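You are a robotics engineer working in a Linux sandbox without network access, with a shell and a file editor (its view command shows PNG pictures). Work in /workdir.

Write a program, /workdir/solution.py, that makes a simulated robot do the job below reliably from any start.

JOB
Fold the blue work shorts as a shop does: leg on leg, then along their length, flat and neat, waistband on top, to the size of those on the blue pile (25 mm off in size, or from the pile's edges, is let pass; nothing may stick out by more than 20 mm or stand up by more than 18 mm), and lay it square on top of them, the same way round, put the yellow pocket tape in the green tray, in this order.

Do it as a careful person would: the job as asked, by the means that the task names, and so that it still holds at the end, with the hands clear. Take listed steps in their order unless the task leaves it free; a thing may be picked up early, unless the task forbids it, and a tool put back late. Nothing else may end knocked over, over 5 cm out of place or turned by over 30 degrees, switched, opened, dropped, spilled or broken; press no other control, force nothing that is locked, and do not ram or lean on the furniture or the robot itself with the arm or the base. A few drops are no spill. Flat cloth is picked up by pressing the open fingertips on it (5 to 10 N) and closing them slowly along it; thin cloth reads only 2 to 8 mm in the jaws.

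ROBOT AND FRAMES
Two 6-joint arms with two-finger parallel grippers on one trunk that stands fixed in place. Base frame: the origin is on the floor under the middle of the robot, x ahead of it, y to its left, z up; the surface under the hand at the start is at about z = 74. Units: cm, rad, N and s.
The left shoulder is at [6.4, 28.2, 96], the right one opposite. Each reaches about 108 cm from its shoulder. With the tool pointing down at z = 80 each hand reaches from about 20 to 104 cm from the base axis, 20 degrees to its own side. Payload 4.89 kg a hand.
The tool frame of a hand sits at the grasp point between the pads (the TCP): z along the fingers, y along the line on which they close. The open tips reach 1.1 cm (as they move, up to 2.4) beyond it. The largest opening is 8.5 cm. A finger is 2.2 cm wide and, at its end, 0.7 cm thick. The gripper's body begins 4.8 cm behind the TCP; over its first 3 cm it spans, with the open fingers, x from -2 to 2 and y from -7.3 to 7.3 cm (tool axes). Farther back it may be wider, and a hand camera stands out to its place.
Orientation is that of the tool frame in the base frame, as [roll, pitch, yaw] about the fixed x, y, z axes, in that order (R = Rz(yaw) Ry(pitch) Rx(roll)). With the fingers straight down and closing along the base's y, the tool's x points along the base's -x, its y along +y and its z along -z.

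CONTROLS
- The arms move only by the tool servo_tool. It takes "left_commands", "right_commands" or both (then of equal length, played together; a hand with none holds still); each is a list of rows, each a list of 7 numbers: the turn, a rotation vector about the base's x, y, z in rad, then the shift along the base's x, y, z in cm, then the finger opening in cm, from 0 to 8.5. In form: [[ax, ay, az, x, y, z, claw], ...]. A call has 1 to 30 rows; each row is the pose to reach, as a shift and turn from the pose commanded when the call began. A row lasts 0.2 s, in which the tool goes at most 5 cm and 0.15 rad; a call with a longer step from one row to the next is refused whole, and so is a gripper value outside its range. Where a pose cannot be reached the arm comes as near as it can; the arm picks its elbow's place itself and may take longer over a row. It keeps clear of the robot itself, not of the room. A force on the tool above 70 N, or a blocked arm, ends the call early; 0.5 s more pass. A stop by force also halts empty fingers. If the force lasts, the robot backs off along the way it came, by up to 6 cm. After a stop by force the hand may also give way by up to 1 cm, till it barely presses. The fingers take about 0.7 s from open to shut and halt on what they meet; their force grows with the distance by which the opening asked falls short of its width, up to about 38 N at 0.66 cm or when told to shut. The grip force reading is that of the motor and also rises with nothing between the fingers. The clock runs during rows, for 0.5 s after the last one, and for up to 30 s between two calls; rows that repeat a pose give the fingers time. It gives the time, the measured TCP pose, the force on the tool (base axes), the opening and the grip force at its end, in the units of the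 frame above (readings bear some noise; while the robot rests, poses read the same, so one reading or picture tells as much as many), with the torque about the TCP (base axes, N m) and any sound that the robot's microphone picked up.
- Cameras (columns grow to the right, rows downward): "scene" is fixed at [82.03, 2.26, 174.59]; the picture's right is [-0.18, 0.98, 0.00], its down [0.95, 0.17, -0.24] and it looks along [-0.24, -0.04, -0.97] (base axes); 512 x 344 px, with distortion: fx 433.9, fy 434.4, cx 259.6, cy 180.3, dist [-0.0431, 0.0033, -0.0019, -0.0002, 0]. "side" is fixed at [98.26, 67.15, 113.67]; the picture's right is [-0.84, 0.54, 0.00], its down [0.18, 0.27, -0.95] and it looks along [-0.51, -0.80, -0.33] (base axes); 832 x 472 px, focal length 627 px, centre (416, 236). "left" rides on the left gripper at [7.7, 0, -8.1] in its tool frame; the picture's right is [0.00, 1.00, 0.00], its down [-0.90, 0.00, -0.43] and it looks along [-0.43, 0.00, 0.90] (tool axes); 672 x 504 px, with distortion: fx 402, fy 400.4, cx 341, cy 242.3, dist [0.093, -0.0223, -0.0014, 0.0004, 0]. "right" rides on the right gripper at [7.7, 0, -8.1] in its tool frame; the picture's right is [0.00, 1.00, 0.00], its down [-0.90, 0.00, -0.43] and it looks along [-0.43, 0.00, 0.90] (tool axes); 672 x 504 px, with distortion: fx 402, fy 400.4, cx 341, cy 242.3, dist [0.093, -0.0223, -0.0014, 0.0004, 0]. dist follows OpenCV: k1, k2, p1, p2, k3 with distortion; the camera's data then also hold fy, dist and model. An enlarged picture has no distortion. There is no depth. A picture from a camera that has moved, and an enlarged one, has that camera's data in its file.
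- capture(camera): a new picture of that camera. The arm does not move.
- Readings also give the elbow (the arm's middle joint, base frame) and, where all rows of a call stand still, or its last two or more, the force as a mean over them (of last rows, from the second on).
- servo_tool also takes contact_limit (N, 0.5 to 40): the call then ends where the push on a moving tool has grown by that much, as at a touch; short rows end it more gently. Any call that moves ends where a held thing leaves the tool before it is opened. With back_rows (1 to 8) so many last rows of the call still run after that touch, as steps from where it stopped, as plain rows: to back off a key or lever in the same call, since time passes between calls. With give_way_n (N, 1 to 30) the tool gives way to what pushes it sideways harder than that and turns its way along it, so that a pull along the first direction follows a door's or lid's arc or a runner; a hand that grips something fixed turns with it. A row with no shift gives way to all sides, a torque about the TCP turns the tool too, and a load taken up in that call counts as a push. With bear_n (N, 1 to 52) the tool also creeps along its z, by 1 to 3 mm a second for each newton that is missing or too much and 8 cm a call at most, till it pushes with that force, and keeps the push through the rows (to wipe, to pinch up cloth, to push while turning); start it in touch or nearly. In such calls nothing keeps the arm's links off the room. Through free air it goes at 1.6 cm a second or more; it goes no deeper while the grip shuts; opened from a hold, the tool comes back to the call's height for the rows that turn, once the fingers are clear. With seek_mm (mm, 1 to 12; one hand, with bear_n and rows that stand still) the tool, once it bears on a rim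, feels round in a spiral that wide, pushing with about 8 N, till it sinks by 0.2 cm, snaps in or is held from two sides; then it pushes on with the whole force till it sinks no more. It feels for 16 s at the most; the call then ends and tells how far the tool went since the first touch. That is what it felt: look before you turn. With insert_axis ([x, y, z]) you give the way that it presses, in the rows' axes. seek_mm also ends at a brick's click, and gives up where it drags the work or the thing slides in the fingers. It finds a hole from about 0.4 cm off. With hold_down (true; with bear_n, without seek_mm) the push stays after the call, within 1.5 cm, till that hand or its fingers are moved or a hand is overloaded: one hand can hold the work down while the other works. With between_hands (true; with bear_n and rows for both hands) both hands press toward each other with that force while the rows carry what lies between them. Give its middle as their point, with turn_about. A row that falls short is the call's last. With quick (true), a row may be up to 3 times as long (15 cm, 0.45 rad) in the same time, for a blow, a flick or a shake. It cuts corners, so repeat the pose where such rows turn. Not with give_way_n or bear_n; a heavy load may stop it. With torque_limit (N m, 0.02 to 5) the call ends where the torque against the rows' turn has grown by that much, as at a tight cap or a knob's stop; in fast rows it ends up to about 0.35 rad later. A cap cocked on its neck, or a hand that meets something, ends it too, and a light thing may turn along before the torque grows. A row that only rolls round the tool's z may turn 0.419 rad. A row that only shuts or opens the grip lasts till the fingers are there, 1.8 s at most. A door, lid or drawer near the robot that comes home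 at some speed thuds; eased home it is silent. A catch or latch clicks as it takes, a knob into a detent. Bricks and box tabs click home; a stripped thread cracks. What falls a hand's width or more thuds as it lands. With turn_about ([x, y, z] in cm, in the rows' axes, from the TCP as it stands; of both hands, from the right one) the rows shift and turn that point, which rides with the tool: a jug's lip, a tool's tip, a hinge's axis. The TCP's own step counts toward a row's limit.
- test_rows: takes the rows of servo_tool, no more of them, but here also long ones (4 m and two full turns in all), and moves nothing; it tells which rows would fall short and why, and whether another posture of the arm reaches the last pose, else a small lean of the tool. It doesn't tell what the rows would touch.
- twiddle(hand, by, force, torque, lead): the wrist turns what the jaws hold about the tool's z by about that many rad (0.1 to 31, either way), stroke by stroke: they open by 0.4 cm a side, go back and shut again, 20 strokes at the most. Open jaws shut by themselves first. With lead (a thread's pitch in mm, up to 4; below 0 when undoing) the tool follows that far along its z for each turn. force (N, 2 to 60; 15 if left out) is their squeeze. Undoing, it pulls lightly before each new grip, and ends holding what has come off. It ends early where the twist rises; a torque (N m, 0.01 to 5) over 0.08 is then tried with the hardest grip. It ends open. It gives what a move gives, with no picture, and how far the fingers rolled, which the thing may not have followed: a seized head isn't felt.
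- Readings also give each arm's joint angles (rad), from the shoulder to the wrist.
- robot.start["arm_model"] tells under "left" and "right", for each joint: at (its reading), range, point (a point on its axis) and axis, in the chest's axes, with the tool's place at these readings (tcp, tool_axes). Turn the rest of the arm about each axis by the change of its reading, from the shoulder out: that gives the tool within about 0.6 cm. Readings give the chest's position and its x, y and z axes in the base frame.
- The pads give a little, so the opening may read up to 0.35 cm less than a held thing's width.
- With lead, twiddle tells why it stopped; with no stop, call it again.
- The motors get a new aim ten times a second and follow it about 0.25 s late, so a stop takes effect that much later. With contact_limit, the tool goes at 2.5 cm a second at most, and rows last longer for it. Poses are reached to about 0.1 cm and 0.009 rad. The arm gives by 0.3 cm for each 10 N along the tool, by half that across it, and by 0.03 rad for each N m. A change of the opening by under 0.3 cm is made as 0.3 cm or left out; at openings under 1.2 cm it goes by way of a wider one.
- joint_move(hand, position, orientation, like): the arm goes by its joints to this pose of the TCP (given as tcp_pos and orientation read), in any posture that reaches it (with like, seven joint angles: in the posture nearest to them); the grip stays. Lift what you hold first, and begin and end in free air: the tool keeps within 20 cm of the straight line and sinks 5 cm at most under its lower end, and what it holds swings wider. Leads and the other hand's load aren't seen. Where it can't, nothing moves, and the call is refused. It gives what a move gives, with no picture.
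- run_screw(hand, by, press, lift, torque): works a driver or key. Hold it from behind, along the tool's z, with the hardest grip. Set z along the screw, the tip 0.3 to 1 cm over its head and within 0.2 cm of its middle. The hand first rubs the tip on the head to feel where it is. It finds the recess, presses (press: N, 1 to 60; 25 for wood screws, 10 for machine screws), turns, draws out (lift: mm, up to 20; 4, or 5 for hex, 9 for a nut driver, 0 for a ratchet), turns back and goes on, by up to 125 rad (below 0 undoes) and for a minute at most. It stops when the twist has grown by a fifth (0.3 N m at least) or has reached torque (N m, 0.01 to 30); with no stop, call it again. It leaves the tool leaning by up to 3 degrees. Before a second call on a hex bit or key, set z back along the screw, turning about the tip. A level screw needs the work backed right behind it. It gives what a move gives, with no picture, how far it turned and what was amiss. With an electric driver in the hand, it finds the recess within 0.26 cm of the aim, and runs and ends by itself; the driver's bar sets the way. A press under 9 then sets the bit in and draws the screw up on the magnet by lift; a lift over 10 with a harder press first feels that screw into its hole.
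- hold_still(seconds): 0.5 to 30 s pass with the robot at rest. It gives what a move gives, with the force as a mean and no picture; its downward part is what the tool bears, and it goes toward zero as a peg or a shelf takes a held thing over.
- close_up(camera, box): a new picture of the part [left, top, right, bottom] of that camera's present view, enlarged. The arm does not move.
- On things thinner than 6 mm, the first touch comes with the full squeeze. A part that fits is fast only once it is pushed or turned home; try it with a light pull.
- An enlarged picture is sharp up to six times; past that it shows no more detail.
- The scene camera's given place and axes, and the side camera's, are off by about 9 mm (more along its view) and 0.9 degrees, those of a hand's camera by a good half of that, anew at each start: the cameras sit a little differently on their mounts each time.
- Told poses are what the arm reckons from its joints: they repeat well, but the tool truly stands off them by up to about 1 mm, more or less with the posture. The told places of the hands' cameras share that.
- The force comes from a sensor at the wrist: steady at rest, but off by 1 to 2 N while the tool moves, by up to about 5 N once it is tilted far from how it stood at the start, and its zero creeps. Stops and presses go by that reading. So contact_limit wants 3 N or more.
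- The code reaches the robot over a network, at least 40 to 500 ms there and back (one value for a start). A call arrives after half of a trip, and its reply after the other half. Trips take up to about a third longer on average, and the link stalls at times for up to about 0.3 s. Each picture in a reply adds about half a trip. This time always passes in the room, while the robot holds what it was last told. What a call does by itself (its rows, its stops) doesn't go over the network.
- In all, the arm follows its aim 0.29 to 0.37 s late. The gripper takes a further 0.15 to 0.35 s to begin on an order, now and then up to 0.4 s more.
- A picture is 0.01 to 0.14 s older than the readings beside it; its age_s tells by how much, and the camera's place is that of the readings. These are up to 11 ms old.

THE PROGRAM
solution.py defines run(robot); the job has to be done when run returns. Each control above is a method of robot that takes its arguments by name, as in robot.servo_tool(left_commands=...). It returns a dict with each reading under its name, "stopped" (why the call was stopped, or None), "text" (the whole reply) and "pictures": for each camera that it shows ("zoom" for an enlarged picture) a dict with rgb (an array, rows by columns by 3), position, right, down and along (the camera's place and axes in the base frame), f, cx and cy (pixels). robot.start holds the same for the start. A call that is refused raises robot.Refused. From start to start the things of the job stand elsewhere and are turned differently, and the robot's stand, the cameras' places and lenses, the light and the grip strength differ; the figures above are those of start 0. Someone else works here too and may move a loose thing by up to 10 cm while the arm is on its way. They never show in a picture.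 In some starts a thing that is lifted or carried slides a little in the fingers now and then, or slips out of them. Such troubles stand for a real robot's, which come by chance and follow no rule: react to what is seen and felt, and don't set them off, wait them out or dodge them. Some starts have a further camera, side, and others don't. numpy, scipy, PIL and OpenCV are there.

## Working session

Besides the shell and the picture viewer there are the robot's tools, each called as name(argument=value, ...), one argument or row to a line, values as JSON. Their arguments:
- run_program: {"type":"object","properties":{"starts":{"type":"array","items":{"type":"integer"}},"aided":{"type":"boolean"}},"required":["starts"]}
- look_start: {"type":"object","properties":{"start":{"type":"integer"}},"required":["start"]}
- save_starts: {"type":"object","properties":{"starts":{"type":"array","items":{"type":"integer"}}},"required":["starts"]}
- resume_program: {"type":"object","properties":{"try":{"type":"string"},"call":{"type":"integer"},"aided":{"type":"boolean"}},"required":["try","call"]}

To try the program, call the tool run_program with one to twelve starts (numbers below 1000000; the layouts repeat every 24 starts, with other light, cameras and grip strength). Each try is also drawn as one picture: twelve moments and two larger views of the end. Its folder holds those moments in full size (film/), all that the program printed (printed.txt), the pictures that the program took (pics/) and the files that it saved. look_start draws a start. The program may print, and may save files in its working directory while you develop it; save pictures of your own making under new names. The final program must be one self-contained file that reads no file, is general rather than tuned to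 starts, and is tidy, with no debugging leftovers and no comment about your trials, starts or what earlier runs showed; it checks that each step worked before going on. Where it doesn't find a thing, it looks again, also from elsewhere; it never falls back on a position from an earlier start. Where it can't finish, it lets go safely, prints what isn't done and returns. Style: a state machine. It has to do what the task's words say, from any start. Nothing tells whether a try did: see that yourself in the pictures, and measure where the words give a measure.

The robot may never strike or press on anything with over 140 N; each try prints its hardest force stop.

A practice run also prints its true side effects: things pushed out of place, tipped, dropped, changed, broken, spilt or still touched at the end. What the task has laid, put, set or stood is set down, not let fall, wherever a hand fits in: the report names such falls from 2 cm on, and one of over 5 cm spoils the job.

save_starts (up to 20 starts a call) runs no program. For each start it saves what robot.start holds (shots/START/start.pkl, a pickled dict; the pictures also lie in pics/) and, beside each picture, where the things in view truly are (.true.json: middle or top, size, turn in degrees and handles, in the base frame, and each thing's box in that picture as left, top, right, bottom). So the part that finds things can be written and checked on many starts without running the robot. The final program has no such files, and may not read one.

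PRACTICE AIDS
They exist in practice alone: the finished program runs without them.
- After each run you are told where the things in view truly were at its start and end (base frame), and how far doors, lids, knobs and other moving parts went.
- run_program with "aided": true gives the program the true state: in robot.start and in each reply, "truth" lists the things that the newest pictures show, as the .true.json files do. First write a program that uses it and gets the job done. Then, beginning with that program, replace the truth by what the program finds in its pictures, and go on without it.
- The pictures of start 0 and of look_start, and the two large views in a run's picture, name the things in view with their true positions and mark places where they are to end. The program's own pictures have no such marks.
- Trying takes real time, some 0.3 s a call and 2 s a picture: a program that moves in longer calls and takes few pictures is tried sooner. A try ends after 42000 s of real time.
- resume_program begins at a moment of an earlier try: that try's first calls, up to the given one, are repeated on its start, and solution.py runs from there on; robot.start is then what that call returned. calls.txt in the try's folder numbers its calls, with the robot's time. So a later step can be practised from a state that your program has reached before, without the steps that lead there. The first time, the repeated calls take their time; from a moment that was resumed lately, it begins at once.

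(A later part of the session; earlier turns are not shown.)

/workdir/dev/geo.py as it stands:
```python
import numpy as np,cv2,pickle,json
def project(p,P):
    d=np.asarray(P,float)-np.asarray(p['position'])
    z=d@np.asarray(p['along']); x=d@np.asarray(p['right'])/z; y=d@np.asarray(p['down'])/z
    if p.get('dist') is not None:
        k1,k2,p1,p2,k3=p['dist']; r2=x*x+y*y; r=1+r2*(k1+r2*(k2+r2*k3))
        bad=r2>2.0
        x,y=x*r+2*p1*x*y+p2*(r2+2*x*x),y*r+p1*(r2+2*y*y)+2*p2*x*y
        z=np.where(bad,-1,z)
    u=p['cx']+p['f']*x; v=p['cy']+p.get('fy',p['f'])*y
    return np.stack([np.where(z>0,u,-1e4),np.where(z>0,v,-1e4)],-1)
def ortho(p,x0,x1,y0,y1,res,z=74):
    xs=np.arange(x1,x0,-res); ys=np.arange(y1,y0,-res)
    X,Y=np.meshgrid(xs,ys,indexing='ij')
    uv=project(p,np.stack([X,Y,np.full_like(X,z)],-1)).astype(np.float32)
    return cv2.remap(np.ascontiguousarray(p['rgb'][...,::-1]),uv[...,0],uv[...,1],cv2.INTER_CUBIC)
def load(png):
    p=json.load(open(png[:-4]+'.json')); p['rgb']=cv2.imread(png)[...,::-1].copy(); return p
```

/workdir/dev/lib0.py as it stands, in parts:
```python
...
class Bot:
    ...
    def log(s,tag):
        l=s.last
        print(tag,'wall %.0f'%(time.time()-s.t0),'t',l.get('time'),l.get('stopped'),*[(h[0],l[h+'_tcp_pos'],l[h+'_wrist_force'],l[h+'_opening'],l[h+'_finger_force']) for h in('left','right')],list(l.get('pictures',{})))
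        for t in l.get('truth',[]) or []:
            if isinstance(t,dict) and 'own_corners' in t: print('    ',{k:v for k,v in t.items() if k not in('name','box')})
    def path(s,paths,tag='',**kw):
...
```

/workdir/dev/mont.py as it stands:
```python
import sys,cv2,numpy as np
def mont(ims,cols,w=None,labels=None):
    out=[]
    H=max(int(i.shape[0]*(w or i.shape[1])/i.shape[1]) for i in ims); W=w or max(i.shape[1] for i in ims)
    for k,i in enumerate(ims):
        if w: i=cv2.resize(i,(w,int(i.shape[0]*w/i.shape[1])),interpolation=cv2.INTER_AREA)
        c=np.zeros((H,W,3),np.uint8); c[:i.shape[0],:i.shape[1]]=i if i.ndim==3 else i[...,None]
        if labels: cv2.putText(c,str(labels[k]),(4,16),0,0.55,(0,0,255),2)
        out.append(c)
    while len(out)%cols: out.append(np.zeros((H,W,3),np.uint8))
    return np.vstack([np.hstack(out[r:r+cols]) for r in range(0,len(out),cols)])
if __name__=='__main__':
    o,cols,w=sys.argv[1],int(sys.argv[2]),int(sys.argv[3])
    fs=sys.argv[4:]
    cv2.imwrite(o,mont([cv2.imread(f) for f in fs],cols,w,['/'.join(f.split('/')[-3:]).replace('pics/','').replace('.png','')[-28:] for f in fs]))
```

```bash
cd /workdir; for s in 3 9 15; do echo == $s; grep abs runs/005_start$s/printed.txt; python3 - <<E
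import re
L=open('runs/005_start$s/printed.txt').read().split('\n')
for l in L:
    if l.startswith('     {'):
        d=eval(l.strip()); 
        if prev.startswith('cap'): continue
        print('        ',d['own_corners'],d['neck'])
    else:
        prev=l
        if not l.startswith('cap'): print(l[:200])
E
done; ls runs/005_start3/pics/*.png
```

```text
== 3
abs 1798457562.5079854
abs 1798459618.6684682
abs 1798457562.5079854
pre wall 10 t 3.2 None ('l', [63.62, 4.27, 85.99], [-0.1, 0.3, 0.4], 4.52, 0.0) ('r', [42.08, -38.06, 107.98], [-0.3, 0.1, 1.2], 8.53, 0.0) []
         [[80.3, 6.5, 74.1], [78.5, -11.1, 74.1], [76.2, 0.5, 76.1], [79.3, 1.0, 76.8]] [81.5, 5.8, 76.4]
pinch down wall 51 t 5.2 None ('l', [63.67, 4.31, 76.58], [0.5, 0.0, 3.7], 4.52, 0.3) ('r', [42.06, -38.01, 107.99], [-0.4, -0.1, 1.3], 8.53, 0.0) []
         [[80.3, 6.5, 74.1], [78.5, -11.1, 74.1], [76.2, 0.5, 76.1], [79.3, 1.0, 76.8]] [81.5, 5.8, 76.4]
pinch close wall 286 t 9.1 None ('l', [63.7, 4.25, 76.99], [0.0, -1.1, 9.6], 0.64, 35.1) ('r', [41.99, -38.02, 108.01], [-0.5, 0.0, 0.9], 8.53, 0.1) []
         [[79.9, 6.6, 74.1], [78.5, -11.1, 74.1], [76.1, 0.5, 76.1], [79.1, 1.1, 76.8]] [81.2, 6.0, 76.5]
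lift wall 424 t 11.3 None ('l', [63.52, 4.38, 99.55], [0.1, 0.3, -0.3], 0.52, 30.1) ('r', [42.01, -38.02, 108.0], [-0.2, 0.0, 1.0], 8.53, 0.0) []
         [[64.9, 11.2, 83.5], [78.5, -11.1, 74.1], [75.2, 1.1, 74.2], [73.2, 5.4, 74.5]] [76.5, 6.7, 74.1]
hang wall 662 t 15.9 None ('l', [70.02, 5.02, 158.0], [-2.8, -1.9, -2.9], 0.52, 29.9) ('r', [42.01, -38.02, 108.0], [0.0, -0.5, 1.3], 8.53, 0.0) []
         [[74.9, 12.9, 146.8], [62.7, 6.3, 109.8], [70.5, 9.4, 108.8], [76.4, 6.8, 118.4]] [78.6, -1.3, 116.0]
lowest 2 [ 70.5   9.4 108.8]
pre wall 857 t 20.1 None ('l', [70.02, 5.05, 158.0], [-3.2, -1.9, -2.8], 0.52, 29.3) ('r', [60.01, 3.46, 111.82], [-0.4, -0.3, 1.4], 8.53, 0.1) []
         [[75.2, 12.4, 146.6], [67.6, 6.6, 108.8], [75.7, 8.2, 108.5], [79.1, 4.6, 118.5]] [79.1, -4.2, 116.5]
in wall 967 t 22.6 None ('l', [70.04, 5.02, 157.99], [-2.9, -2.1, -2.9], 0.52, 29.9) ('r', [76.18, 8.44, 111.44], [-0.2, -0.1, 0.7], 8.53, 0.0) []
         [[75.2, 12.6, 146.7], [77.7, 8.5, 108.1], [80.2, 10.8, 109.1], [81.2, 6.2, 118.7]] [81.2, -2.9, 116.6]
close wall 1114 t 26.3 None ('l', [70.03, 5.02, 157.98], [-3.2, -2.1, -2.9], 0.52, 29.8) ('r', [76.21, 8.41, 111.47], [-0.7, 0.1, 1.1], 0.23, 42.3) []
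         [[75.0, 12.7, 146.7], [76.6, 11.3, 109.4], [79.4, 13.5, 109.4], [81.7, 8.4, 118.9]] [81.8, -0.3, 116.4]
lower wall 1305 t 30.0 None ('l', [70.02, 29.98, 118.07], [-2.5, -2.6, -0.5], 0.52, 29.6) ('r', [75.75, -1.74, 136.44], [-0.4, 1.3, -1.0], 0.23, 41.5) []
         [[77.1, 35.6, 105.1], [76.4, 0.9, 133.3], [77.0, -8.5, 96.5], [68.8, 14.5, 83.6]] [80.1, 3.7, 91.1]
open wall 1404 t 32.1 None ('l', [70.04, 29.95, 117.98], [-2.2, -2.3, 0.4], 8.47, 0.0) ('r', [75.75, -1.71, 136.45], [-0.2, 1.2, -1.6], 0.23, 41.5) []
         [[72.0, 14.7, 80.0], [76.3, 0.8, 133.1], [68.6, 0.2, 97.4], [83.0, 11.1, 80.4]] [83.2, -0.8, 90.2]
swap wall 1513 t 34.9 None ('l', [41.96, 38.04, 107.98], [-2.8, -2.5, 0.3], 8.47, 0.1) ('r', [75.7, -1.72, 136.46], [-0.5, 0.0, -1.4], 0.23, 41.7) []
         [[75.8, 3.4, 77.9], [76.2, 0.8, 133.1], [72.5, -4.5, 96.4], [83.8, 6.1, 79.7]] [85.9, -5.4, 90.7]
hang wall 1623 t 37.6 None ('l', [41.95, 38.05, 107.98], [-2.6, -2.4, 0.4], 8.47, 0.1) ('r', [69.97, 4.92, 158.05], [-0.3, 0.4, -0.6], 0.23, 41.7) []
         [[73.0, 4.5, 100.6], [71.6, 7.8, 155.4], [69.8, 2.8, 118.6], [80.3, 9.3, 102.5]] [83.5, 0.7, 114.2]
lowest 0 [ 73.    4.5 100.6]
pre wall 1715 t 41.3 None ('l', [61.7, 8.55, 103.65], [-1.8, -2.0, 0.0], 8.47, 0.0) ('r', [69.96, 4.89, 158.05], [-0.6, 0.5, -0.6], 0.23, 41.8) []
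         [[69.8, 5.9, 100.7], [71.6, 7.8, 155.4], [67.5, 3.4, 118.9], [77.8, 10.1, 102.3]] [81.1, 1.1, 113.7]
in wall 1765 t 43.4 None ('l', [70.27, 5.73, 103.67], [-2.5, -1.1, -0.1], 8.47, 0.1) ('r', [69.97, 4.91, 158.04], [-0.4, -0.1, -0.4], 0.23, 41.8) []
         [[74.2, 4.2, 100.7], [71.6, 7.8, 155.4], [68.6, 3.6, 118.7], [81.4, 8.7, 102.7]] [82.7, 0.0, 114.2]
close wall 1816 t 45.3 None ('l', [70.29, 5.74, 103.65], [-2.7, -1.5, -0.1], 0.17, 41.5) ('r', [69.96, 4.92, 158.04], [-0.7, 0.2, -0.4], 0.23, 41.5) []
         [[74.2, 2.4, 100.9], [71.6, 7.8, 155.4], [68.3, 3.5, 118.8], [79.5, 9.9, 102.5]] [81.7, 0.7, 113.9]
level wall 1936 t 49.0 None ('l', [80.03, 31.94, 122.05], [-1.5, -2.6, -1.7], 0.17, 42.0) ('r', [80.02, -17.94, 121.98], [-0.5, 1.6, 0.0], 0.23, 42.4) []
         [[82.9, 31.9, 117.3], [81.3, -16.1, 118.5], [83.3, -16.1, 81.5], [83.1, 17.0, 78.2]] [85.8, 1.4, 80.7]
stretch wall 2042 t 52.8 stopped in row 9 (right hand): the force on the tool changed by as much as was asked; the commanded pose now lies on the row's line, as far along as the tool got ('l', [79.96,
         [[82.4, 37.3, 117.5], [81.3, -22.7, 118.5], [81.3, -7.2, 86.1], [82.8, 15.2, 84.3]] [82.0, 4.8, 88.1]
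abs 1798459618.6684682

== 9
abs 1798457561.48212
abs 1798459940.9723222
abs 1798457561.48212
pre wall 14 t 3.5 None ('l', [41.96, 37.99, 108.02], [-0.4, -0.5, 0.9], 8.52, 0.1) ('r', [90.28, -6.05, 86.03], [-0.7, 0.2, 0.0], 4.52, 0.1) []
         [[79.9, 7.2, 74.1], [81.6, -10.3, 74.1], [77.0, 0.5, 76.1], [80.0, 1.7, 76.8]] [81.3, 6.8, 76.4]
pinch down wall 79 t 5.6 None ('l', [41.94, 37.99, 108.03], [-0.5, -0.6, 0.6], 8.52, 0.0) ('r', [90.66, -5.91, 76.9], [-1.4, -0.8, 9.4], 4.56, 1.7) []
         [[79.9, 7.2, 74.1], [81.7, -10.4, 74.1], [77.1, 0.6, 76.1], [80.0, 1.6, 76.8]] [81.3, 6.8, 76.4]
pinch close wall 329 t 9.5 None ('l', [41.92, 37.99, 108.05], [-0.3, -0.6, 0.5], 8.52, 0.0) ('r', [90.59, -5.96, 77.21], [-1.1, -4.4, 17.8], 0.68, 33.7) []
         [[79.9, 7.2, 74.1], [82.0, -10.2, 74.1], [77.2, 0.6, 76.1], [80.1, 1.7, 76.8]] [81.3, 6.9, 76.4]
lift wall 467 t 11.5 None ('l', [41.97, 38.0, 108.02], [-0.6, -0.2, 0.6], 8.52, 0.0) ('r', [90.31, -5.89, 85.63], [-0.4, -0.2, -1.3], 0.44, 43.7) []
         [[79.9, 7.2, 74.1], [82.7, -9.6, 74.2], [79.4, 1.0, 76.9], [80.1, 1.8, 76.9]] [81.4, 7.1, 76.5]
hang wall 778 t 16.8 None ('l', [42.02, 37.98, 107.98], [-0.9, -0.3, 0.4], 8.52, 0.1) ('r', [70.01, 4.92, 158.01], [-4.0, -0.7, -2.8], 0.4, 43.7) []
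         [[77.3, 8.2, 103.0], [67.3, 13.1, 134.8], [69.3, 10.9, 137.7], [75.1, -3.3, 113.3]] [68.2, 3.7, 127.6]
lowest 0 [ 77.3   8.2 103. ]
pre wall 970 t 20.6 None ('l', [65.78, 11.5, 106.06], [-0.1, 0.9, 0.9], 8.52, 0.1) ('r', [70.03, 4.88, 157.99], [-3.9, -0.7, -2.8], 0.4, 44.2) []
         [[76.9, 8.3, 103.0], [67.7, 13.8, 135.0], [69.5, 11.2, 137.7], [73.8, -2.5, 113.1]] [67.6, 4.9, 127.7]
in wall 1076 t 23.1 None ('l', [77.38, 8.1, 105.92], [-0.1, 0.7, 0.7], 8.52, 0.1) ('r', [70.01, 4.91, 158.01], [-3.4, -0.2, -3.2], 0.4, 43.5) []
         [[81.5, 5.0, 103.7], [68.4, 13.7, 134.8], [70.2, 11.1, 137.7], [72.3, -3.5, 113.3]] [67.6, 5.3, 127.8]
close wall 1224 t 26.4 None ('l', [77.4, 8.13, 105.91], [-0.6, 0.6, 0.8], 0.0, 29.1) ('r', [70.01, 4.92, 158.0], [-3.4, -0.2, -3.3], 0.4, 44.4) []
         [[83.4, 7.1, 103.9], [68.2, 13.8, 134.9], [70.0, 11.2, 137.7], [72.5, -3.1, 113.2]] [67.5, 5.2, 127.8]
lower wall 1411 t 30.0 None ('l', [76.86, 18.32, 131.08], [-0.6, 0.3, 0.3], 0.0, 29.0) ('r', [69.97, -19.95, 117.99], [-2.9, -1.2, -2.2], 0.4, 44.2) []
         [[78.7, -11.8, 74.1], [66.7, -13.6, 93.5], [65.9, -16.6, 97.3], [73.2, -30.0, 77.8]] [64.6, -23.2, 88.0]
open wall 1506 t 32.1 None ('l', [76.86, 18.29, 131.04], [-0.2, 0.1, 0.5], 0.0, 28.7) ('r', [69.99, -19.96, 118.04], [-2.8, -0.2, -0.6], 8.52, 0.1) []
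         [[79.1, -11.8, 74.1], [65.9, -5.7, 74.1], [59.9, -14.3, 74.1], [73.3, -30.1, 77.8]] [66.9, -24.4, 74.9]
swap wall 1527 t 34.8 None ('l', [76.79, 18.37, 131.06], [-0.2, 0.9, 0.6], 0.0, 28.1) ('r', [42.03, -37.97, 108.01], [-2.1, -0.8, -1.1], 8.52, 0.1) []
         [[79.1, -11.8, 74.1], [65.9, -5.7, 74.1], [59.9, -14.3, 74.1], [73.3, -30.1, 77.8]] [66.9, -24.4, 74.9]
hang wall 1539 t 37.9 None ('l', [70.05, 4.93, 158.03], [-0.9, 0.5, 0.5], 0.0, 28.5) ('r', [41.99, -38.01, 107.98], [-2.4, -0.2, 0.0], 8.52, 0.0) []
         [[79.1, -11.8, 74.1], [65.9, -5.7, 74.1], [59.9, -14.3, 74.1], [73.3, -30.1, 77.8]] [66.9, -24.4, 74.9]
lowest 0 [ 79.1 -11.8  74.1]
pre wall 1605 t 42.1 None ('l', [70.01, 4.98, 158.02], [-0.1, 0.5, 0.4], 0.0, 28.5) ('r', [67.34, -14.56, 77.49], [-5.7, -4.0, 7.5], 8.56, 0.5) []
         [[79.8, -11.5, 74.1], [68.0, -3.8, 74.1], [60.3, -13.4, 74.1], [73.3, -29.3, 77.7]] [67.6, -23.6, 74.3]
in wall 1705 t 44.4 None ('l', [69.99, 4.97, 158.03], [-0.7, 0.0, 0.4], 0.0, 27.9) ('r', [80.17, -11.33, 77.16], [-7.4, -0.6, 8.8], 8.56, 0.0) []
         [[92.3, -8.9, 74.1], [81.2, -0.2, 74.1], [70.6, -7.8, 75.2], [82.7, -25.3, 78.3]] [78.9, -19.2, 74.3]
close wall 1847 t 47.4 None ('l', [69.96, 4.96, 158.04], [-0.5, 0.2, 0.5], 0.0, 28.5) ('r', [80.21, -11.43, 77.88], [-7.4, -4.4, 20.9], 1.92, 40.5) []
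         [[93.3, -8.8, 74.1], [81.6, -1.3, 74.2], [73.0, -6.6, 76.0], [82.7, -24.6, 78.1]] [79.1, -17.9, 74.5]
level wall 2084 t 51.3 None ('l', [80.14, 32.05, 122.01], [-0.3, 0.6, 0.4], 0.0, 28.8) ('r', [80.17, -17.88, 120.81], [-2.5, -1.0, -3.9], 1.52, 38.6) []
         [[88.2, -11.2, 95.5], [79.2, -10.7, 111.4], [74.8, -12.0, 118.9], [92.5, -20.5, 100.3]] [78.0, -18.6, 106.4]
stretch wall 2356 t 58.2 None ('l', [79.96, 46.99, 121.96], [0.1, 0.9, 0.4], 0.0, 29.0) ('r', [80.0, -33.04, 122.0], [-2.2, -0.1, -3.2], 1.52, 39.1) []
         [[88.0, -27.0, 96.6], [79.1, -25.9, 112.6], [74.7, -27.1, 120.1], [92.4, -36.1, 101.5]] [77.9, -33.7, 107.5]
abs 1798459940.9723222

== 15
abs 1798457556.8639846
abs 1798459894.6950772
abs 1798457556.8639846
pre wall 11 t 3.4 None ('l', [77.02, 14.05, 85.98], [0.5, 0.7, 0.1], 4.52, 0.1) ('r', [42.0, -37.98, 107.99], [0.4, -1.1, -0.1], 8.53, 0.0) []
         [[77.2, 9.8, 74.1], [77.4, -7.8, 74.1], [73.8, 3.4, 76.1], [76.8, 4.3, 76.8]] [78.5, 9.3, 76.4]
pinch down wall 128 t 6.3 None ('l', [77.08, 14.01, 77.12], [-2.4, -0.5, 16.9], 4.52, 3.4) ('r', [41.95, -37.97, 108.0], [0.0, -1.7, 0.4], 8.53, 0.1) []
         [[77.3, 9.7, 74.1], [77.4, -7.8, 74.1], [73.8, 3.5, 76.0], [76.6, 4.5, 76.6]] [78.6, 9.6, 76.2]
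pinch close wall 426 t 10.1 None ('l', [77.12, 14.1, 77.31], [-2.4, 1.8, 26.9], 0.69, 30.4) ('r', [41.94, -38.01, 108.05], [-0.3, -1.6, 0.5], 8.53, 0.0) []
         [[77.6, 8.9, 74.1], [77.4, -7.8, 74.1], [73.9, 3.5, 76.0], [76.7, 4.3, 76.7]] [78.5, 10.0, 75.8]
lift wall 577 t 12.3 None ('l', [76.89, 14.12, 98.68], [0.7, -0.2, -1.4], 0.52, 24.3) ('r', [42.01, -37.99, 108.0], [0.3, -2.0, 0.6], 8.53, 0.2) []
         [[77.2, 10.1, 74.1], [77.4, -7.8, 74.2], [76.3, 13.1, 79.6], [84.5, 15.5, 86.0]] [78.3, 11.5, 96.2]
hang wall 862 t 17.7 None ('l', [69.95, 5.03, 158.04], [-0.7, -0.3, -4.1], 0.48, 40.0) ('r', [42.01, -37.99, 108.01], [0.4, -1.3, 0.3], 8.53, 0.1) []
         [[76.5, 4.1, 110.7], [64.1, 6.8, 106.0], [76.3, -2.6, 139.4], [72.4, -1.9, 148.2]] [70.3, 2.7, 154.4]
lowest 1 [ 64.1   6.8 106. ]
pre wall 1068 t 22.3 None ('l', [69.97, 5.02, 157.99], [-0.9, -0.8, -4.4], 0.48, 39.7) ('r', [53.68, 0.71, 109.0], [0.2, -1.8, 0.2], 8.53, 0.1) []
         [[76.7, 3.6, 110.6], [64.0, 8.5, 106.0], [76.1, -2.9, 139.4], [72.3, -2.0, 148.2]] [70.2, 2.8, 154.4]
in wall 1178 t 24.9 None ('l', [69.97, 5.02, 158.0], [-0.7, -1.5, -3.7], 0.48, 39.9) ('r', [64.48, 8.77, 109.0], [-0.2, -2.5, -0.2], 8.53, 0.0) []
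         [[76.5, 3.4, 110.7], [65.8, 10.9, 105.9], [75.6, -3.2, 139.4], [72.1, -1.9, 148.2]] [70.2, 2.8, 154.4]
close wall 1341 t 28.4 None ('l', [69.99, 5.01, 157.98], [-0.2, -0.9, -3.4], 0.48, 40.1) ('r', [64.52, 8.77, 108.95], [0.1, -2.8, -0.2], 0.24, 39.7) []
         [[76.6, 2.9, 110.6], [67.1, 10.3, 105.7], [75.6, -3.3, 139.4], [72.2, -2.0, 148.2]] [70.2, 2.8, 154.3]
lower wall 1522 t 32.5 None ('l', [70.0, 30.06, 118.01], [0.4, -1.0, -1.5], 0.48, 40.2) ('r', [63.99, -1.5, 133.99], [0.2, -0.8, -2.1], 0.24, 40.0) []
         [[65.7, 18.1, 74.1], [66.8, -0.4, 130.8], [74.5, 16.3, 103.1], [74.1, 22.4, 107.6]] [69.9, 27.9, 114.8]
open wall 1619 t 34.7 None ('l', [70.02, 30.02, 118.04], [0.0, -1.0, -1.2], 8.53, 0.1) ('r', [63.99, -1.48, 133.98], [0.3, -1.5, -2.5], 0.24, 39.9) []
         [[72.4, 7.8, 74.1], [66.8, -0.3, 130.8], [72.8, 11.0, 98.5], [59.6, 6.0, 74.1]] [59.6, 11.3, 88.2]
swap wall 1690 t 37.5 None ('l', [42.02, 37.97, 108.01], [0.5, -0.5, -1.5], 8.53, 0.0) ('r', [64.0, -1.48, 133.97], [0.0, -1.6, -2.2], 0.24, 39.9) []
         [[70.7, 4.1, 74.1], [66.8, -0.3, 130.7], [67.4, 8.0, 96.6], [57.7, -7.6, 74.1]] [56.9, -0.2, 87.1]
hang wall 1752 t 40.5 None ('l', [41.99, 37.94, 108.03], [0.1, -0.5, -1.2], 8.53, 0.1) ('r', [69.98, 4.99, 158.08], [0.9, -2.2, -3.2], 0.24, 39.5) []
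         [[79.0, 6.6, 94.3], [73.6, 6.4, 156.1], [75.8, 13.2, 120.9], [64.3, 1.7, 97.6]] [63.8, 7.7, 111.2]
lowest 0 [79.   6.6 94.3]
pre wall 1849 t 45.0 None ('l', [67.44, 10.16, 97.25], [-0.5, -0.3, -1.1], 8.53, 0.1) ('r', [69.96, 4.97, 158.07], [0.7, -3.2, -2.5], 0.24, 39.3) []
         [[79.4, 6.8, 94.4], [73.6, 6.4, 156.1], [76.1, 13.4, 121.0], [64.6, 2.3, 97.6]] [64.1, 8.1, 111.1]
in wall 1931 t 47.7 None ('l', [79.97, 6.59, 97.37], [-0.4, -0.9, -0.5], 8.53, 0.0) ('r', [69.97, 4.98, 158.06], [0.2, -2.7, -2.6], 0.24, 39.4) []
         [[85.0, 6.1, 95.5], [73.6, 6.4, 156.1], [73.1, 12.1, 120.2], [73.4, -1.2, 97.7]] [65.3, 5.2, 110.8]
close wall 2045 t 52.1 None ('l', [79.99, 6.61, 97.42], [-1.0, -0.8, -0.7], 0.0, 32.5) ('r', [69.97, 4.98, 158.06], [0.3, -2.6, -2.8], 0.24, 39.6) []
         [[83.9, 3.2, 95.1], [73.6, 6.4, 156.1], [74.7, 11.8, 120.4], [68.9, 1.9, 97.5]] [63.7, 7.9, 111.0]
level wall 2127 t 56.1 None ('l', [79.92, 32.02, 122.08], [-0.9, -0.9, -0.9], 0.0, 32.8) ('r', [80.0, -18.0, 122.07], [1.2, -2.1, -1.3], 0.24, 39.6) []
         [[86.3, 3.1, 74.2], [82.7, -17.9, 118.6], [73.4, -11.8, 84.3], [73.1, -7.2, 74.2]] [77.2, -19.3, 77.3]
stretch wall 2313 t 63.2 None ('l', [80.07, 46.94, 121.9], [-0.4, -0.9, -1.1], 0.0, 32.2) ('r', [79.99, -33.02, 121.92], [0.5, -0.9, -2.4], 0.24, 40.1) []
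         [[86.5, 2.6, 74.1], [82.7, -32.9, 118.4], [69.0, -27.1, 84.9], [73.0, -7.3, 74.3]] [76.7, -19.9, 77.4]
abs 1798459894.6950772

runs/005_start3/pics/000_left.png
runs/005_start3/pics/000_right.png
runs/005_start3/pics/000_scene.png
runs/005_start3/pics/000_side.png
runs/005_start3/pics/008_right.png
runs/005_start3/pics/009_side.png
runs/005_start3/pics/012_right.png
runs/005_start3/pics/016_right.png
runs/005_start3/pics/023_left.png
runs/005_start3/pics/024_side.png
runs/005_start3/pics/026_left.png
runs/005_start3/pics/030_left.png
runs/005_start3/pics/034_side.png
runs/005_start3/pics/035_scene.png
```

```bash
cd /workdir; for s in 3 9 15; do python3 dev/mont.py dev/m$s.png 4 500 $(ls runs/005_start$s/pics/*.png | grep -v /000_); done
```

```text
(no output)
```

View /workdir/dev/m3.png

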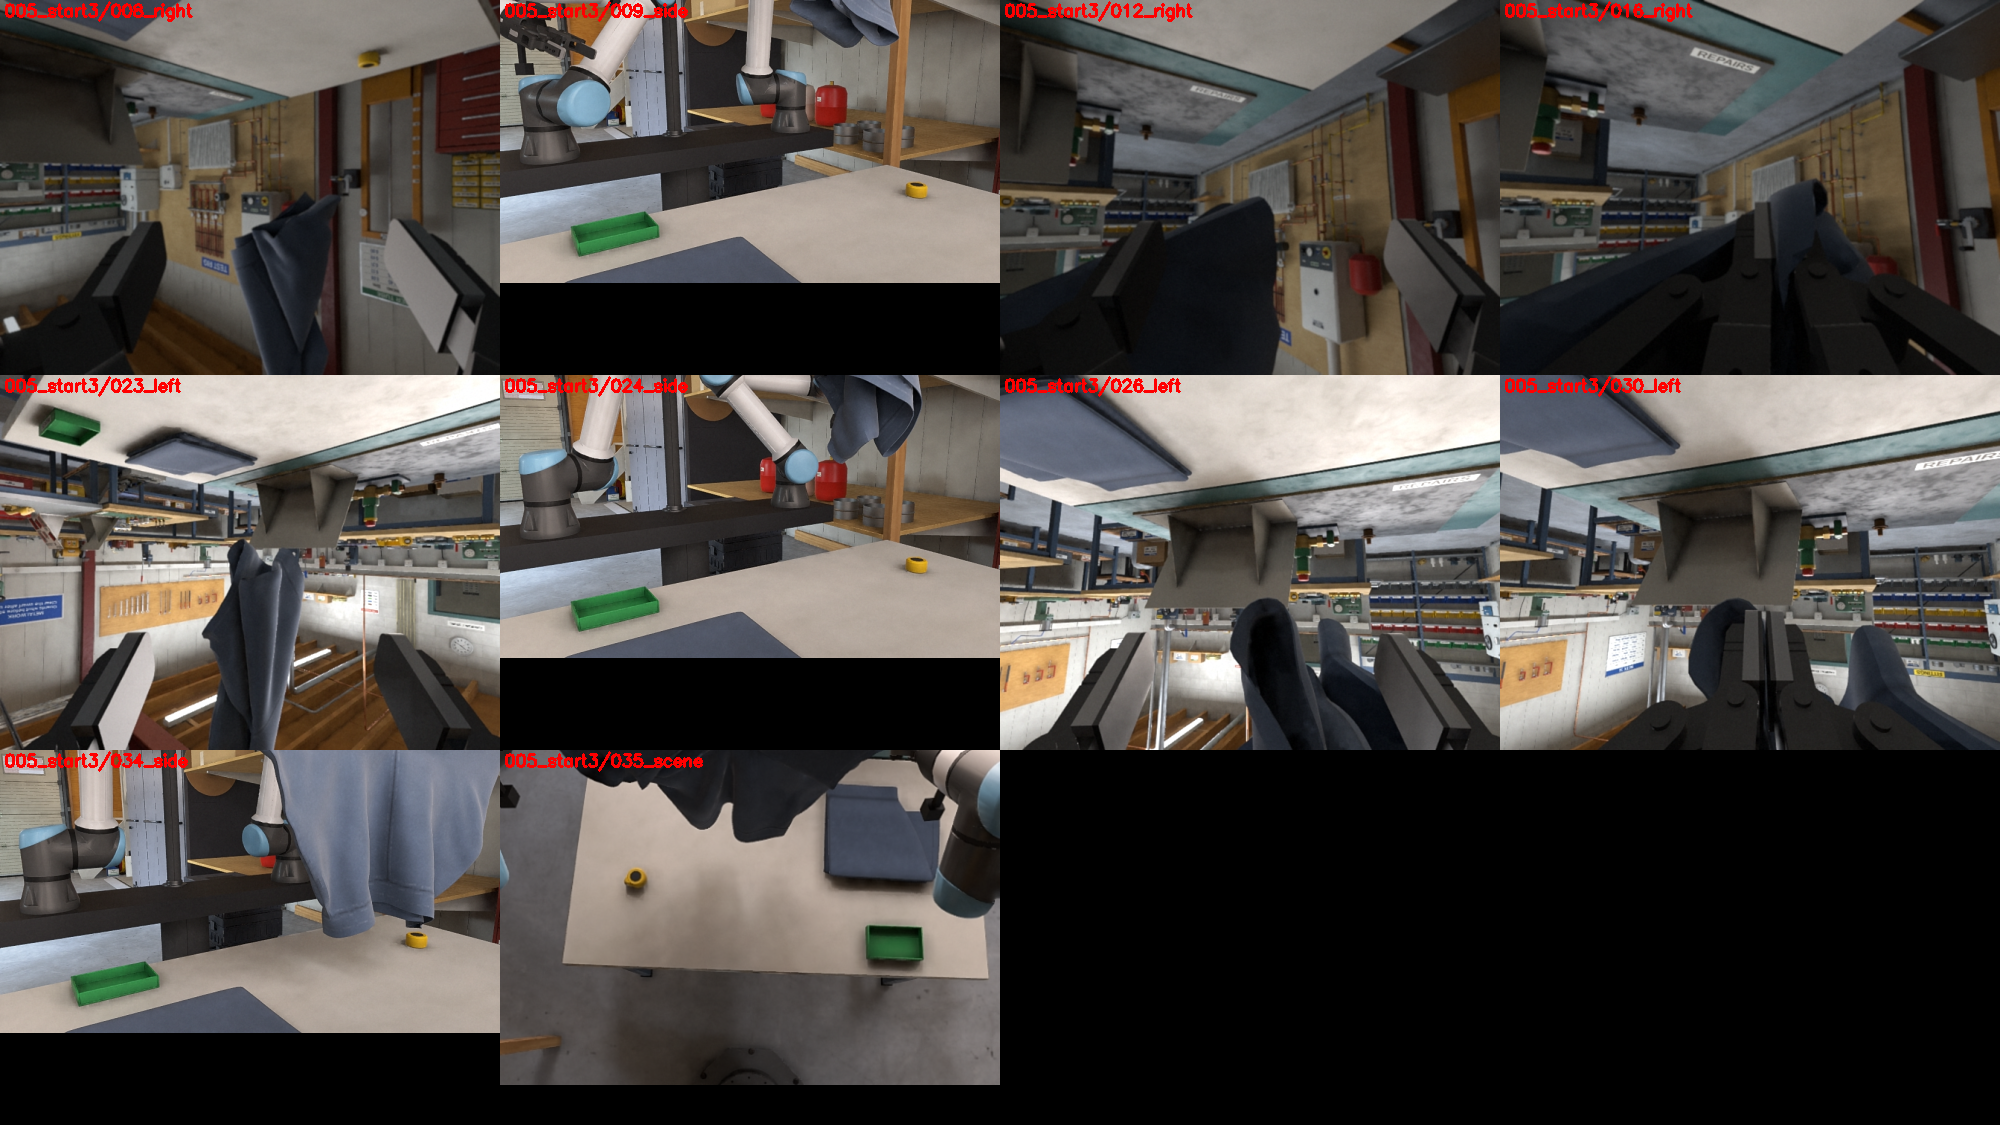

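```bash
cd /workdir; python3 - <<'E'
import sys; sys.path.insert(0,'dev')
from geo import *; from mont import mont
p=load('runs/004_start3/pics/003_right.png')
o=ortho(p,65,105,-56,-12,0.05,77.2)
o=np.clip((o.astype(float)-30)*2.6,0,255).astype(np.uint8)
for x in range(65,106,5): cv2.line(o,(0,int((105-x)/.05)),(15,int((105-x)/.05)),(0,0,255),1); cv2.putText(o,str(x),(16,int((105-x)/.05)+4),0,.4,(0,0,255))
for y in range(-55,-11,5): cv2.line(o,(int((-12-y)/.05),0),(int((-12-y)/.05),15),(0,0,255),1); cv2.putText(o,str(y),(int((-12-y)/.05)-10,28),0,.4,(0,0,255))
p=load('runs/004_start3/pics/002_left.png')
o2=ortho(p,57,97,-20,24,0.05,77.2)
o2=np.clip((o2.astype(float)-20)*2.0,0,255).astype(np.uint8)
cv2.imwrite('dev/m1.png',np.hstack([o,o2]))
E
P=runs/005_start; python3 dev/mont.py dev/m2.png 4 500 $(ls ${P}9/pics/*.png | grep -v /000_ | head -4)  $(ls ${P}15/pics/*.png | grep -v /000_ | head -8)
```

```text
(no output)
```

View /workdir/dev/m1.png

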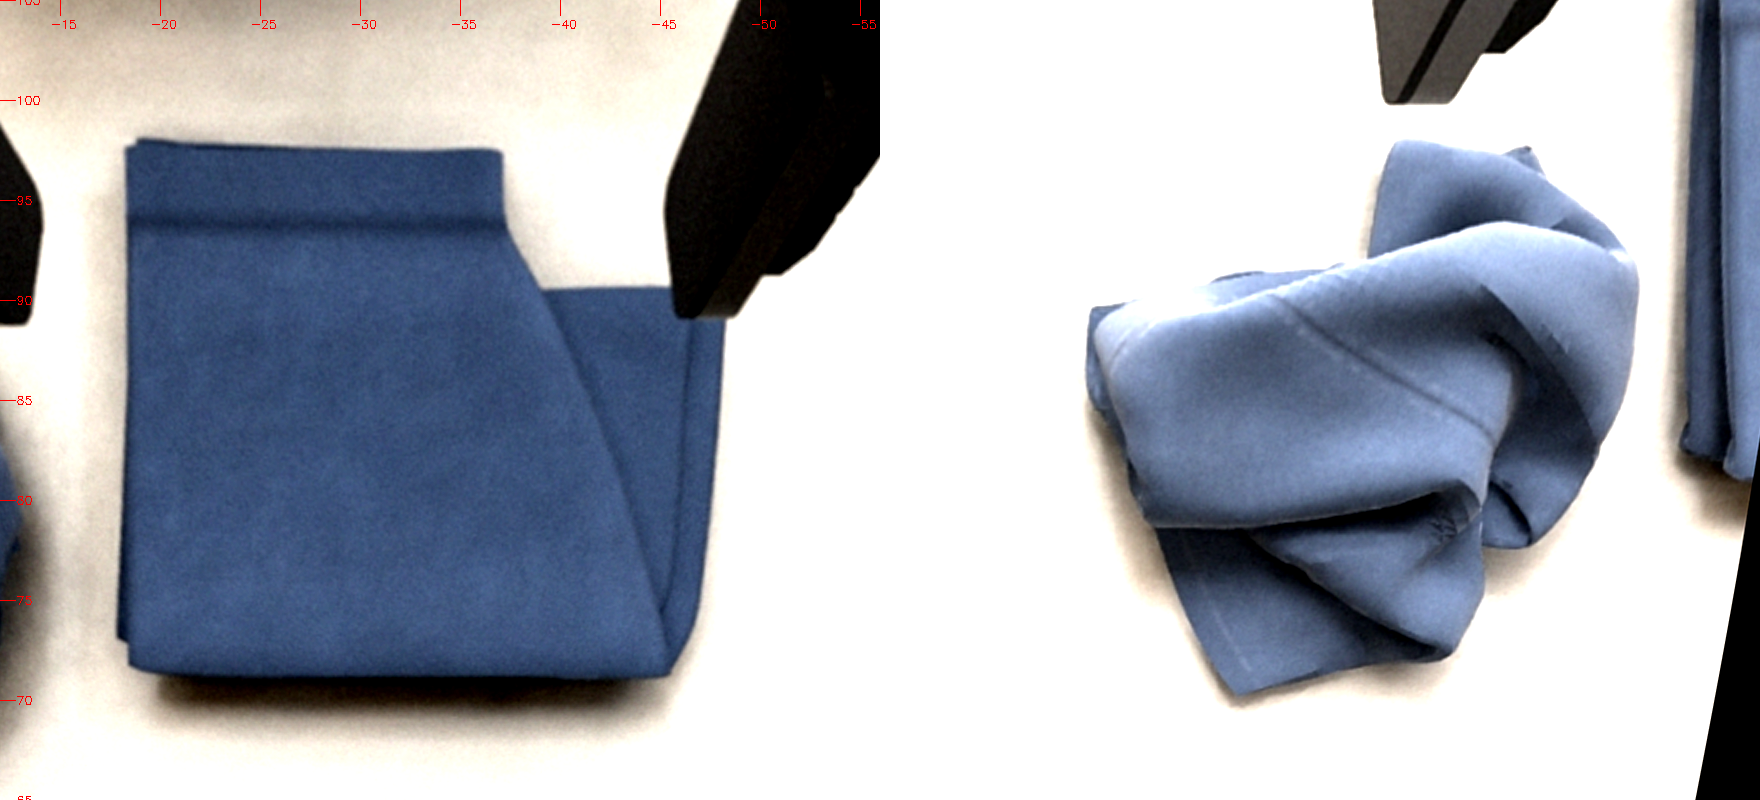

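View /workdir/dev/m2.png

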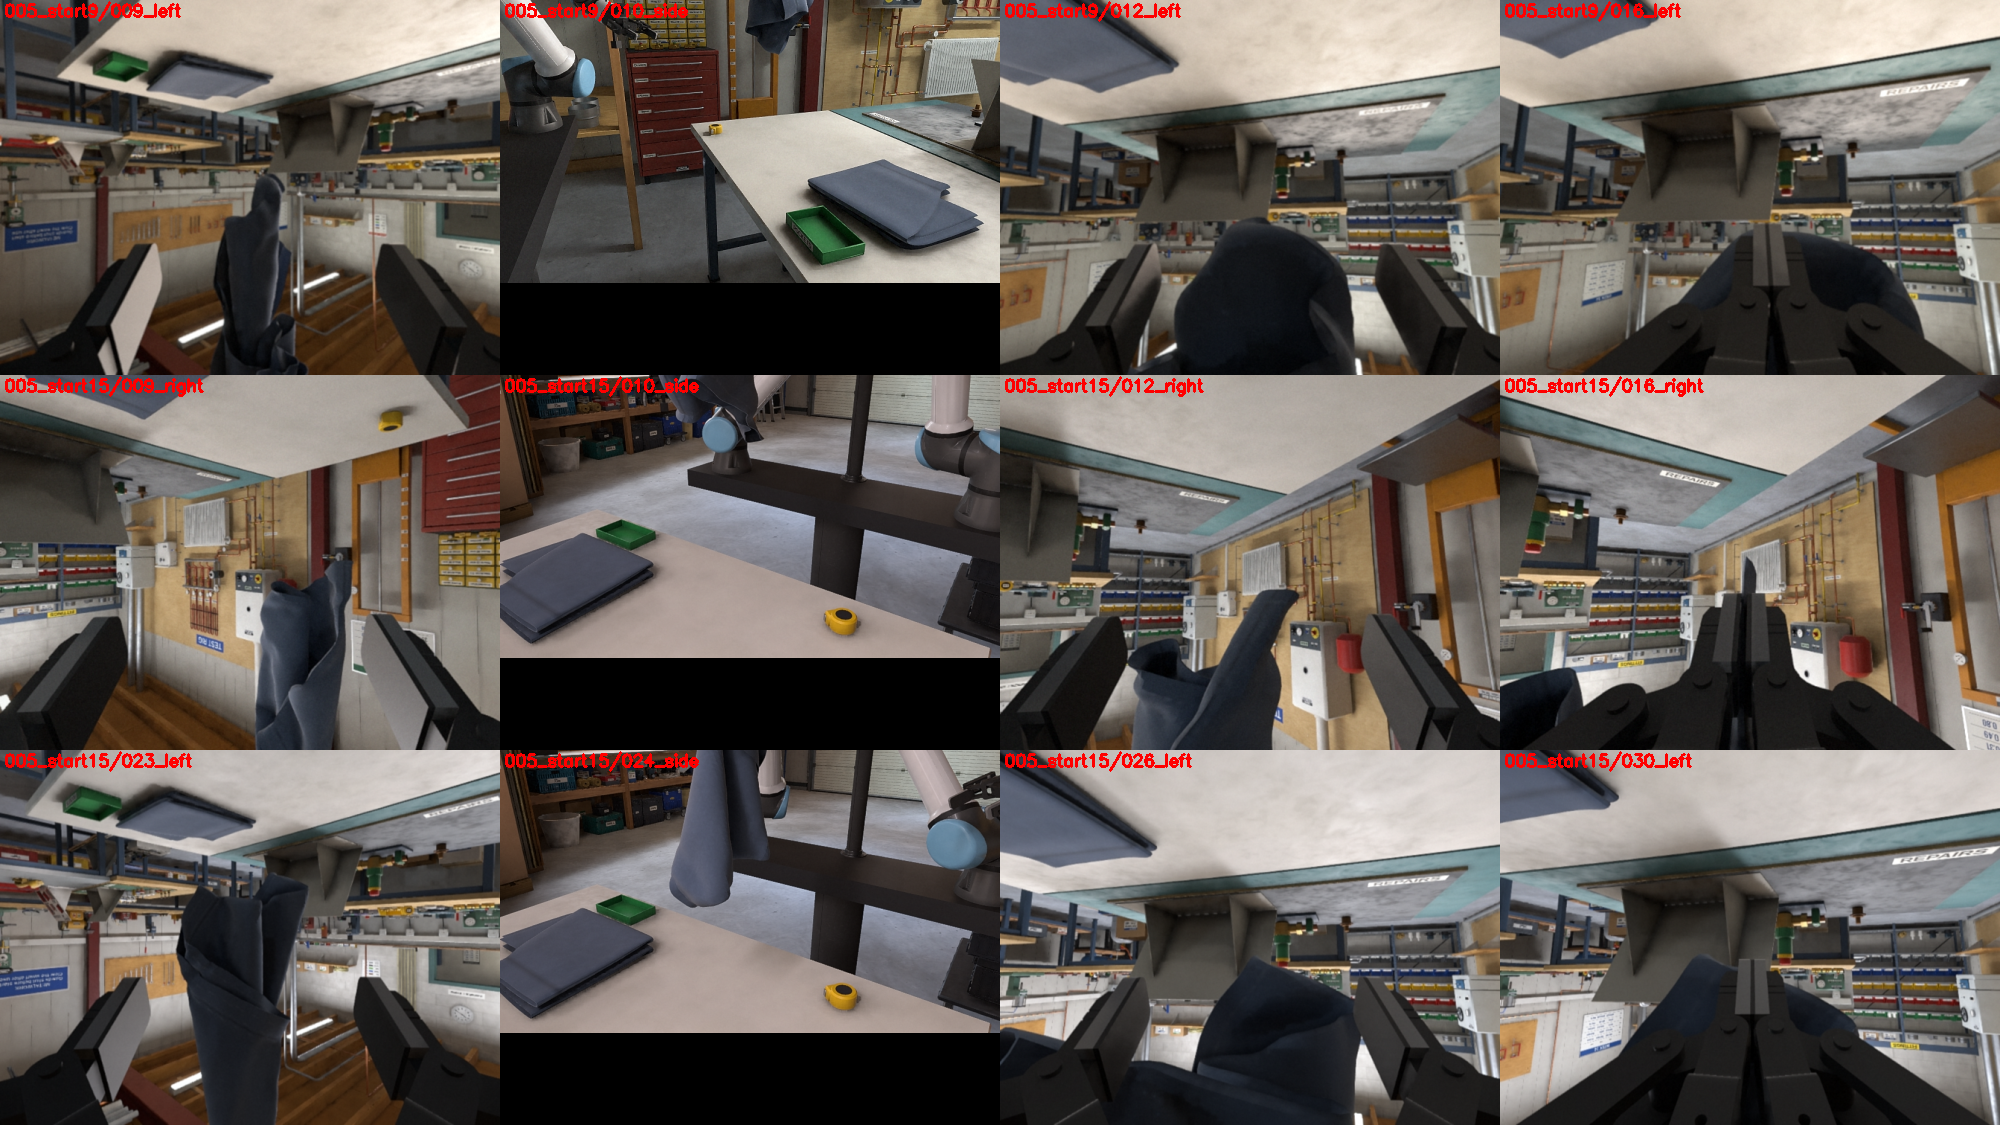

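```bash
cd /workdir; python3 - <<'E'
import sys; sys.path.insert(0,'dev')
from geo import *; from mont import mont
np.set_printoptions(precision=2,suppress=True,linewidth=200)
def samp(p,P):
    uv=project(p,np.array(P,float))
    u,v=int(uv[0]),int(uv[1])
    h,w=p['rgb'].shape[:2]
    if not(5<u<w-5 and 5<v<h-5): return None
    return np.median(p['rgb'][v-4:v+5,u-4:u+5].reshape(-1,3),0)
ims=[]
for i in range(0,40):
    s=pickle.load(open(f'shots/{i}/start.pkl','rb'))
    for c in ('left','right'):
        if i<12: ims.append(s['pictures'][c]['rgb'][...,::-1])
    T={t['name']:t for t in json.load(open(f'shots/{i}/pics/000_scene.true.json'))['things'] if 'centre' in t}
    h=np.array(T['blue work shorts']['centre']); tp=np.array(T['yellow pocket tape']['centre'])
    p=s['pictures']['scene']
    cl=samp(p,h+[-3,0,3]); tb=samp(p,[*(0.35*h+0.65*tp)[:2],74]); fl=samp(p,[45,-5,0])
    f=lambda a:None if a is None else (a.astype(int),np.round(np.log(a/tb)-np.log(a/tb)[0],2)[1:])
    print(i,tb,f(cl),f(fl))
cv2.imwrite('dev/m1.png',mont(ims,6,330))
E
```

```text
0 [177. 186. 193.] (array([57, 72, 96]), array([0.18, 0.43])) (array([192, 202, 211]), array([0.  , 0.01]))
1 [198. 176. 161.] (array([58, 60, 69]), array([0.15, 0.38])) (array([93, 91, 94]), array([0.1 , 0.22]))
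2 [166. 149. 142.] (array([57, 59, 72]), array([0.14, 0.39])) (array([158, 142, 138]), array([0.  , 0.02]))
3 [184. 169. 157.] (array([73, 78, 92]), array([0.15, 0.39])) (array([72, 68, 67]), array([0.03, 0.09]))
4 [163. 150. 143.] (array([57, 59, 73]), array([0.12, 0.38])) (array([171, 158, 153]), array([0.  , 0.02]))
5 [224. 219. 221.] (array([ 88, 100, 130]), array([0.15, 0.4 ])) (array([92, 91, 96]), array([0.01, 0.06]))
6 [155. 145. 142.] (array([43, 48, 63]), array([0.18, 0.47])) (array([118, 111, 112]), array([0.01, 0.04]))
7 [170. 151. 143.] (array([78, 82, 98]), array([0.17, 0.4 ])) (array([87, 79, 78]), array([0.02, 0.06]))
8 [170. 161. 153.] (array([51, 57, 70]), array([0.17, 0.42])) (array([138, 132, 126]), array([0.01, 0.01]))
9 [204. 191. 175.] (array([ 83,  89, 104]), array([0.14, 0.38])) (array([59, 56, 53]), array([0.01, 0.05]))
10 [168. 161. 155.] (array([ 73,  80, 100]), array([0.13, 0.4 ])) (array([87, 87, 90]), array([0.04, 0.11]))
11 [173. 156. 146.] (array([78, 82, 96]), array([0.15, 0.38])) (array([168, 153, 144]), array([0.01, 0.02]))
12 [169. 155. 144.] (array([59, 63, 75]), array([0.15, 0.4 ])) (array([ 95,  99, 109]), array([0.13, 0.3 ]))
13 [163. 156. 150.] (array([61, 67, 82]), array([0.14, 0.38])) (array([77, 77, 79]), array([0.04, 0.11]))
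14 [217. 199. 187.] (array([74, 80, 96]), array([0.16, 0.41])) (array([97, 90, 89]), array([0.01, 0.06]))
15 [159. 153. 149.] (array([57, 66, 83]), array([0.19, 0.44])) (array([81, 81, 84]), array([0.04, 0.1 ]))
16 [199. 179. 161.] (array([78, 82, 94]), array([0.16, 0.4 ])) (array([39, 39, 44]), array([0.11, 0.33]))
17 [237. 221. 203.] (array([101, 109, 127]), array([0.15, 0.38])) (array([241, 226, 210]), array([0.01, 0.02]))
18 [176. 163. 157.] (array([70, 75, 94]), array([0.15, 0.41])) (array([159, 149, 145]), array([0.01, 0.02]))
19 [216. 199. 189.] (array([71, 78, 95]), array([0.18, 0.42])) (array([107, 105, 106]), array([0.06, 0.12]))
20 [ 82.  92. 112.] (array([76, 82, 93]), array([-0.04, -0.11])) (array([213, 200, 185]), array([-0.18, -0.45]))
21 [204. 191. 183.] (array([ 91,  98, 119]), array([0.14, 0.38])) (array([194, 183, 174]), array([ 0.01, -0.  ]))
22 [189. 172. 161.] (array([78, 82, 98]), array([0.14, 0.39])) (array([186, 168, 157]), array([-0.01, -0.01]))
23 [196. 174. 159.] (array([54, 54, 63]), array([0.12, 0.36])) (array([84, 79, 80]), array([0.06, 0.16]))
24 [179. 160. 144.] (array([70, 73, 83]), array([0.15, 0.39])) (array([72, 66, 61]), array([0.03, 0.05]))
25 [164. 146. 134.] (array([52, 54, 63]), array([0.15, 0.39])) (array([163, 147, 138]), array([0.01, 0.04]))
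26 [163. 153. 150.] (array([54, 58, 72]), array([0.13, 0.37])) (array([105, 107, 118]), array([0.08, 0.2 ]))
27 [191. 176. 161.] (array([68, 73, 85]), array([0.15, 0.39])) (array([123, 113, 104]), array([-0.,  0.]))
28 [201. 188. 179.] (array([ 78,  84, 103]), array([0.14, 0.39])) (array([197, 184, 177]), array([-0.  ,  0.01]))
29 [173. 162. 153.] (array([71, 78, 92]), array([0.16, 0.38])) (array([59, 58, 58]), array([0.05, 0.11]))
30 [174. 157. 144.] (array([60, 63, 76]), array([0.15, 0.43])) (array([115, 102,  93]), array([-0.02, -0.02]))
31 [86. 77. 73.] (array([48, 50, 59]), array([0.15, 0.37])) (array([152, 138, 128]), array([ 0.01, -0.01]))
32 [170. 163. 153.] (array([69, 77, 92]), array([0.15, 0.39])) (array([184, 177, 166]), array([0., 0.]))
33 [213. 203. 197.] (array([ 76,  85, 104]), array([0.16, 0.39])) (array([215, 204, 197]), array([-0.  , -0.01]))
34 [217. 196. 182.] (array([115, 120, 142]), array([0.14, 0.39])) (array([233, 210, 196]), array([-0.,  0.]))
35 [154. 142. 128.] (array([78, 84, 95]), array([0.16, 0.38])) (array([194, 178, 160]), array([-0.  , -0.01]))
36 [209. 202. 198.] (array([43, 46, 58]), array([0.1 , 0.35])) (array([74, 72, 74]), array([0.01, 0.05]))
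37 [179. 166. 163.] (array([ 83,  91, 113]), array([0.17, 0.4 ])) (array([204, 188, 183]), array([-0.01, -0.01]))
38 [177. 170. 166.] (array([61, 69, 87]), array([0.16, 0.42])) (array([89, 89, 92]), array([0.04, 0.1 ]))
39 [158. 143. 137.] (array([75, 80, 99]), array([0.16, 0.42])) (array([109, 100,  99]), array([0.01, 0.05]))
```

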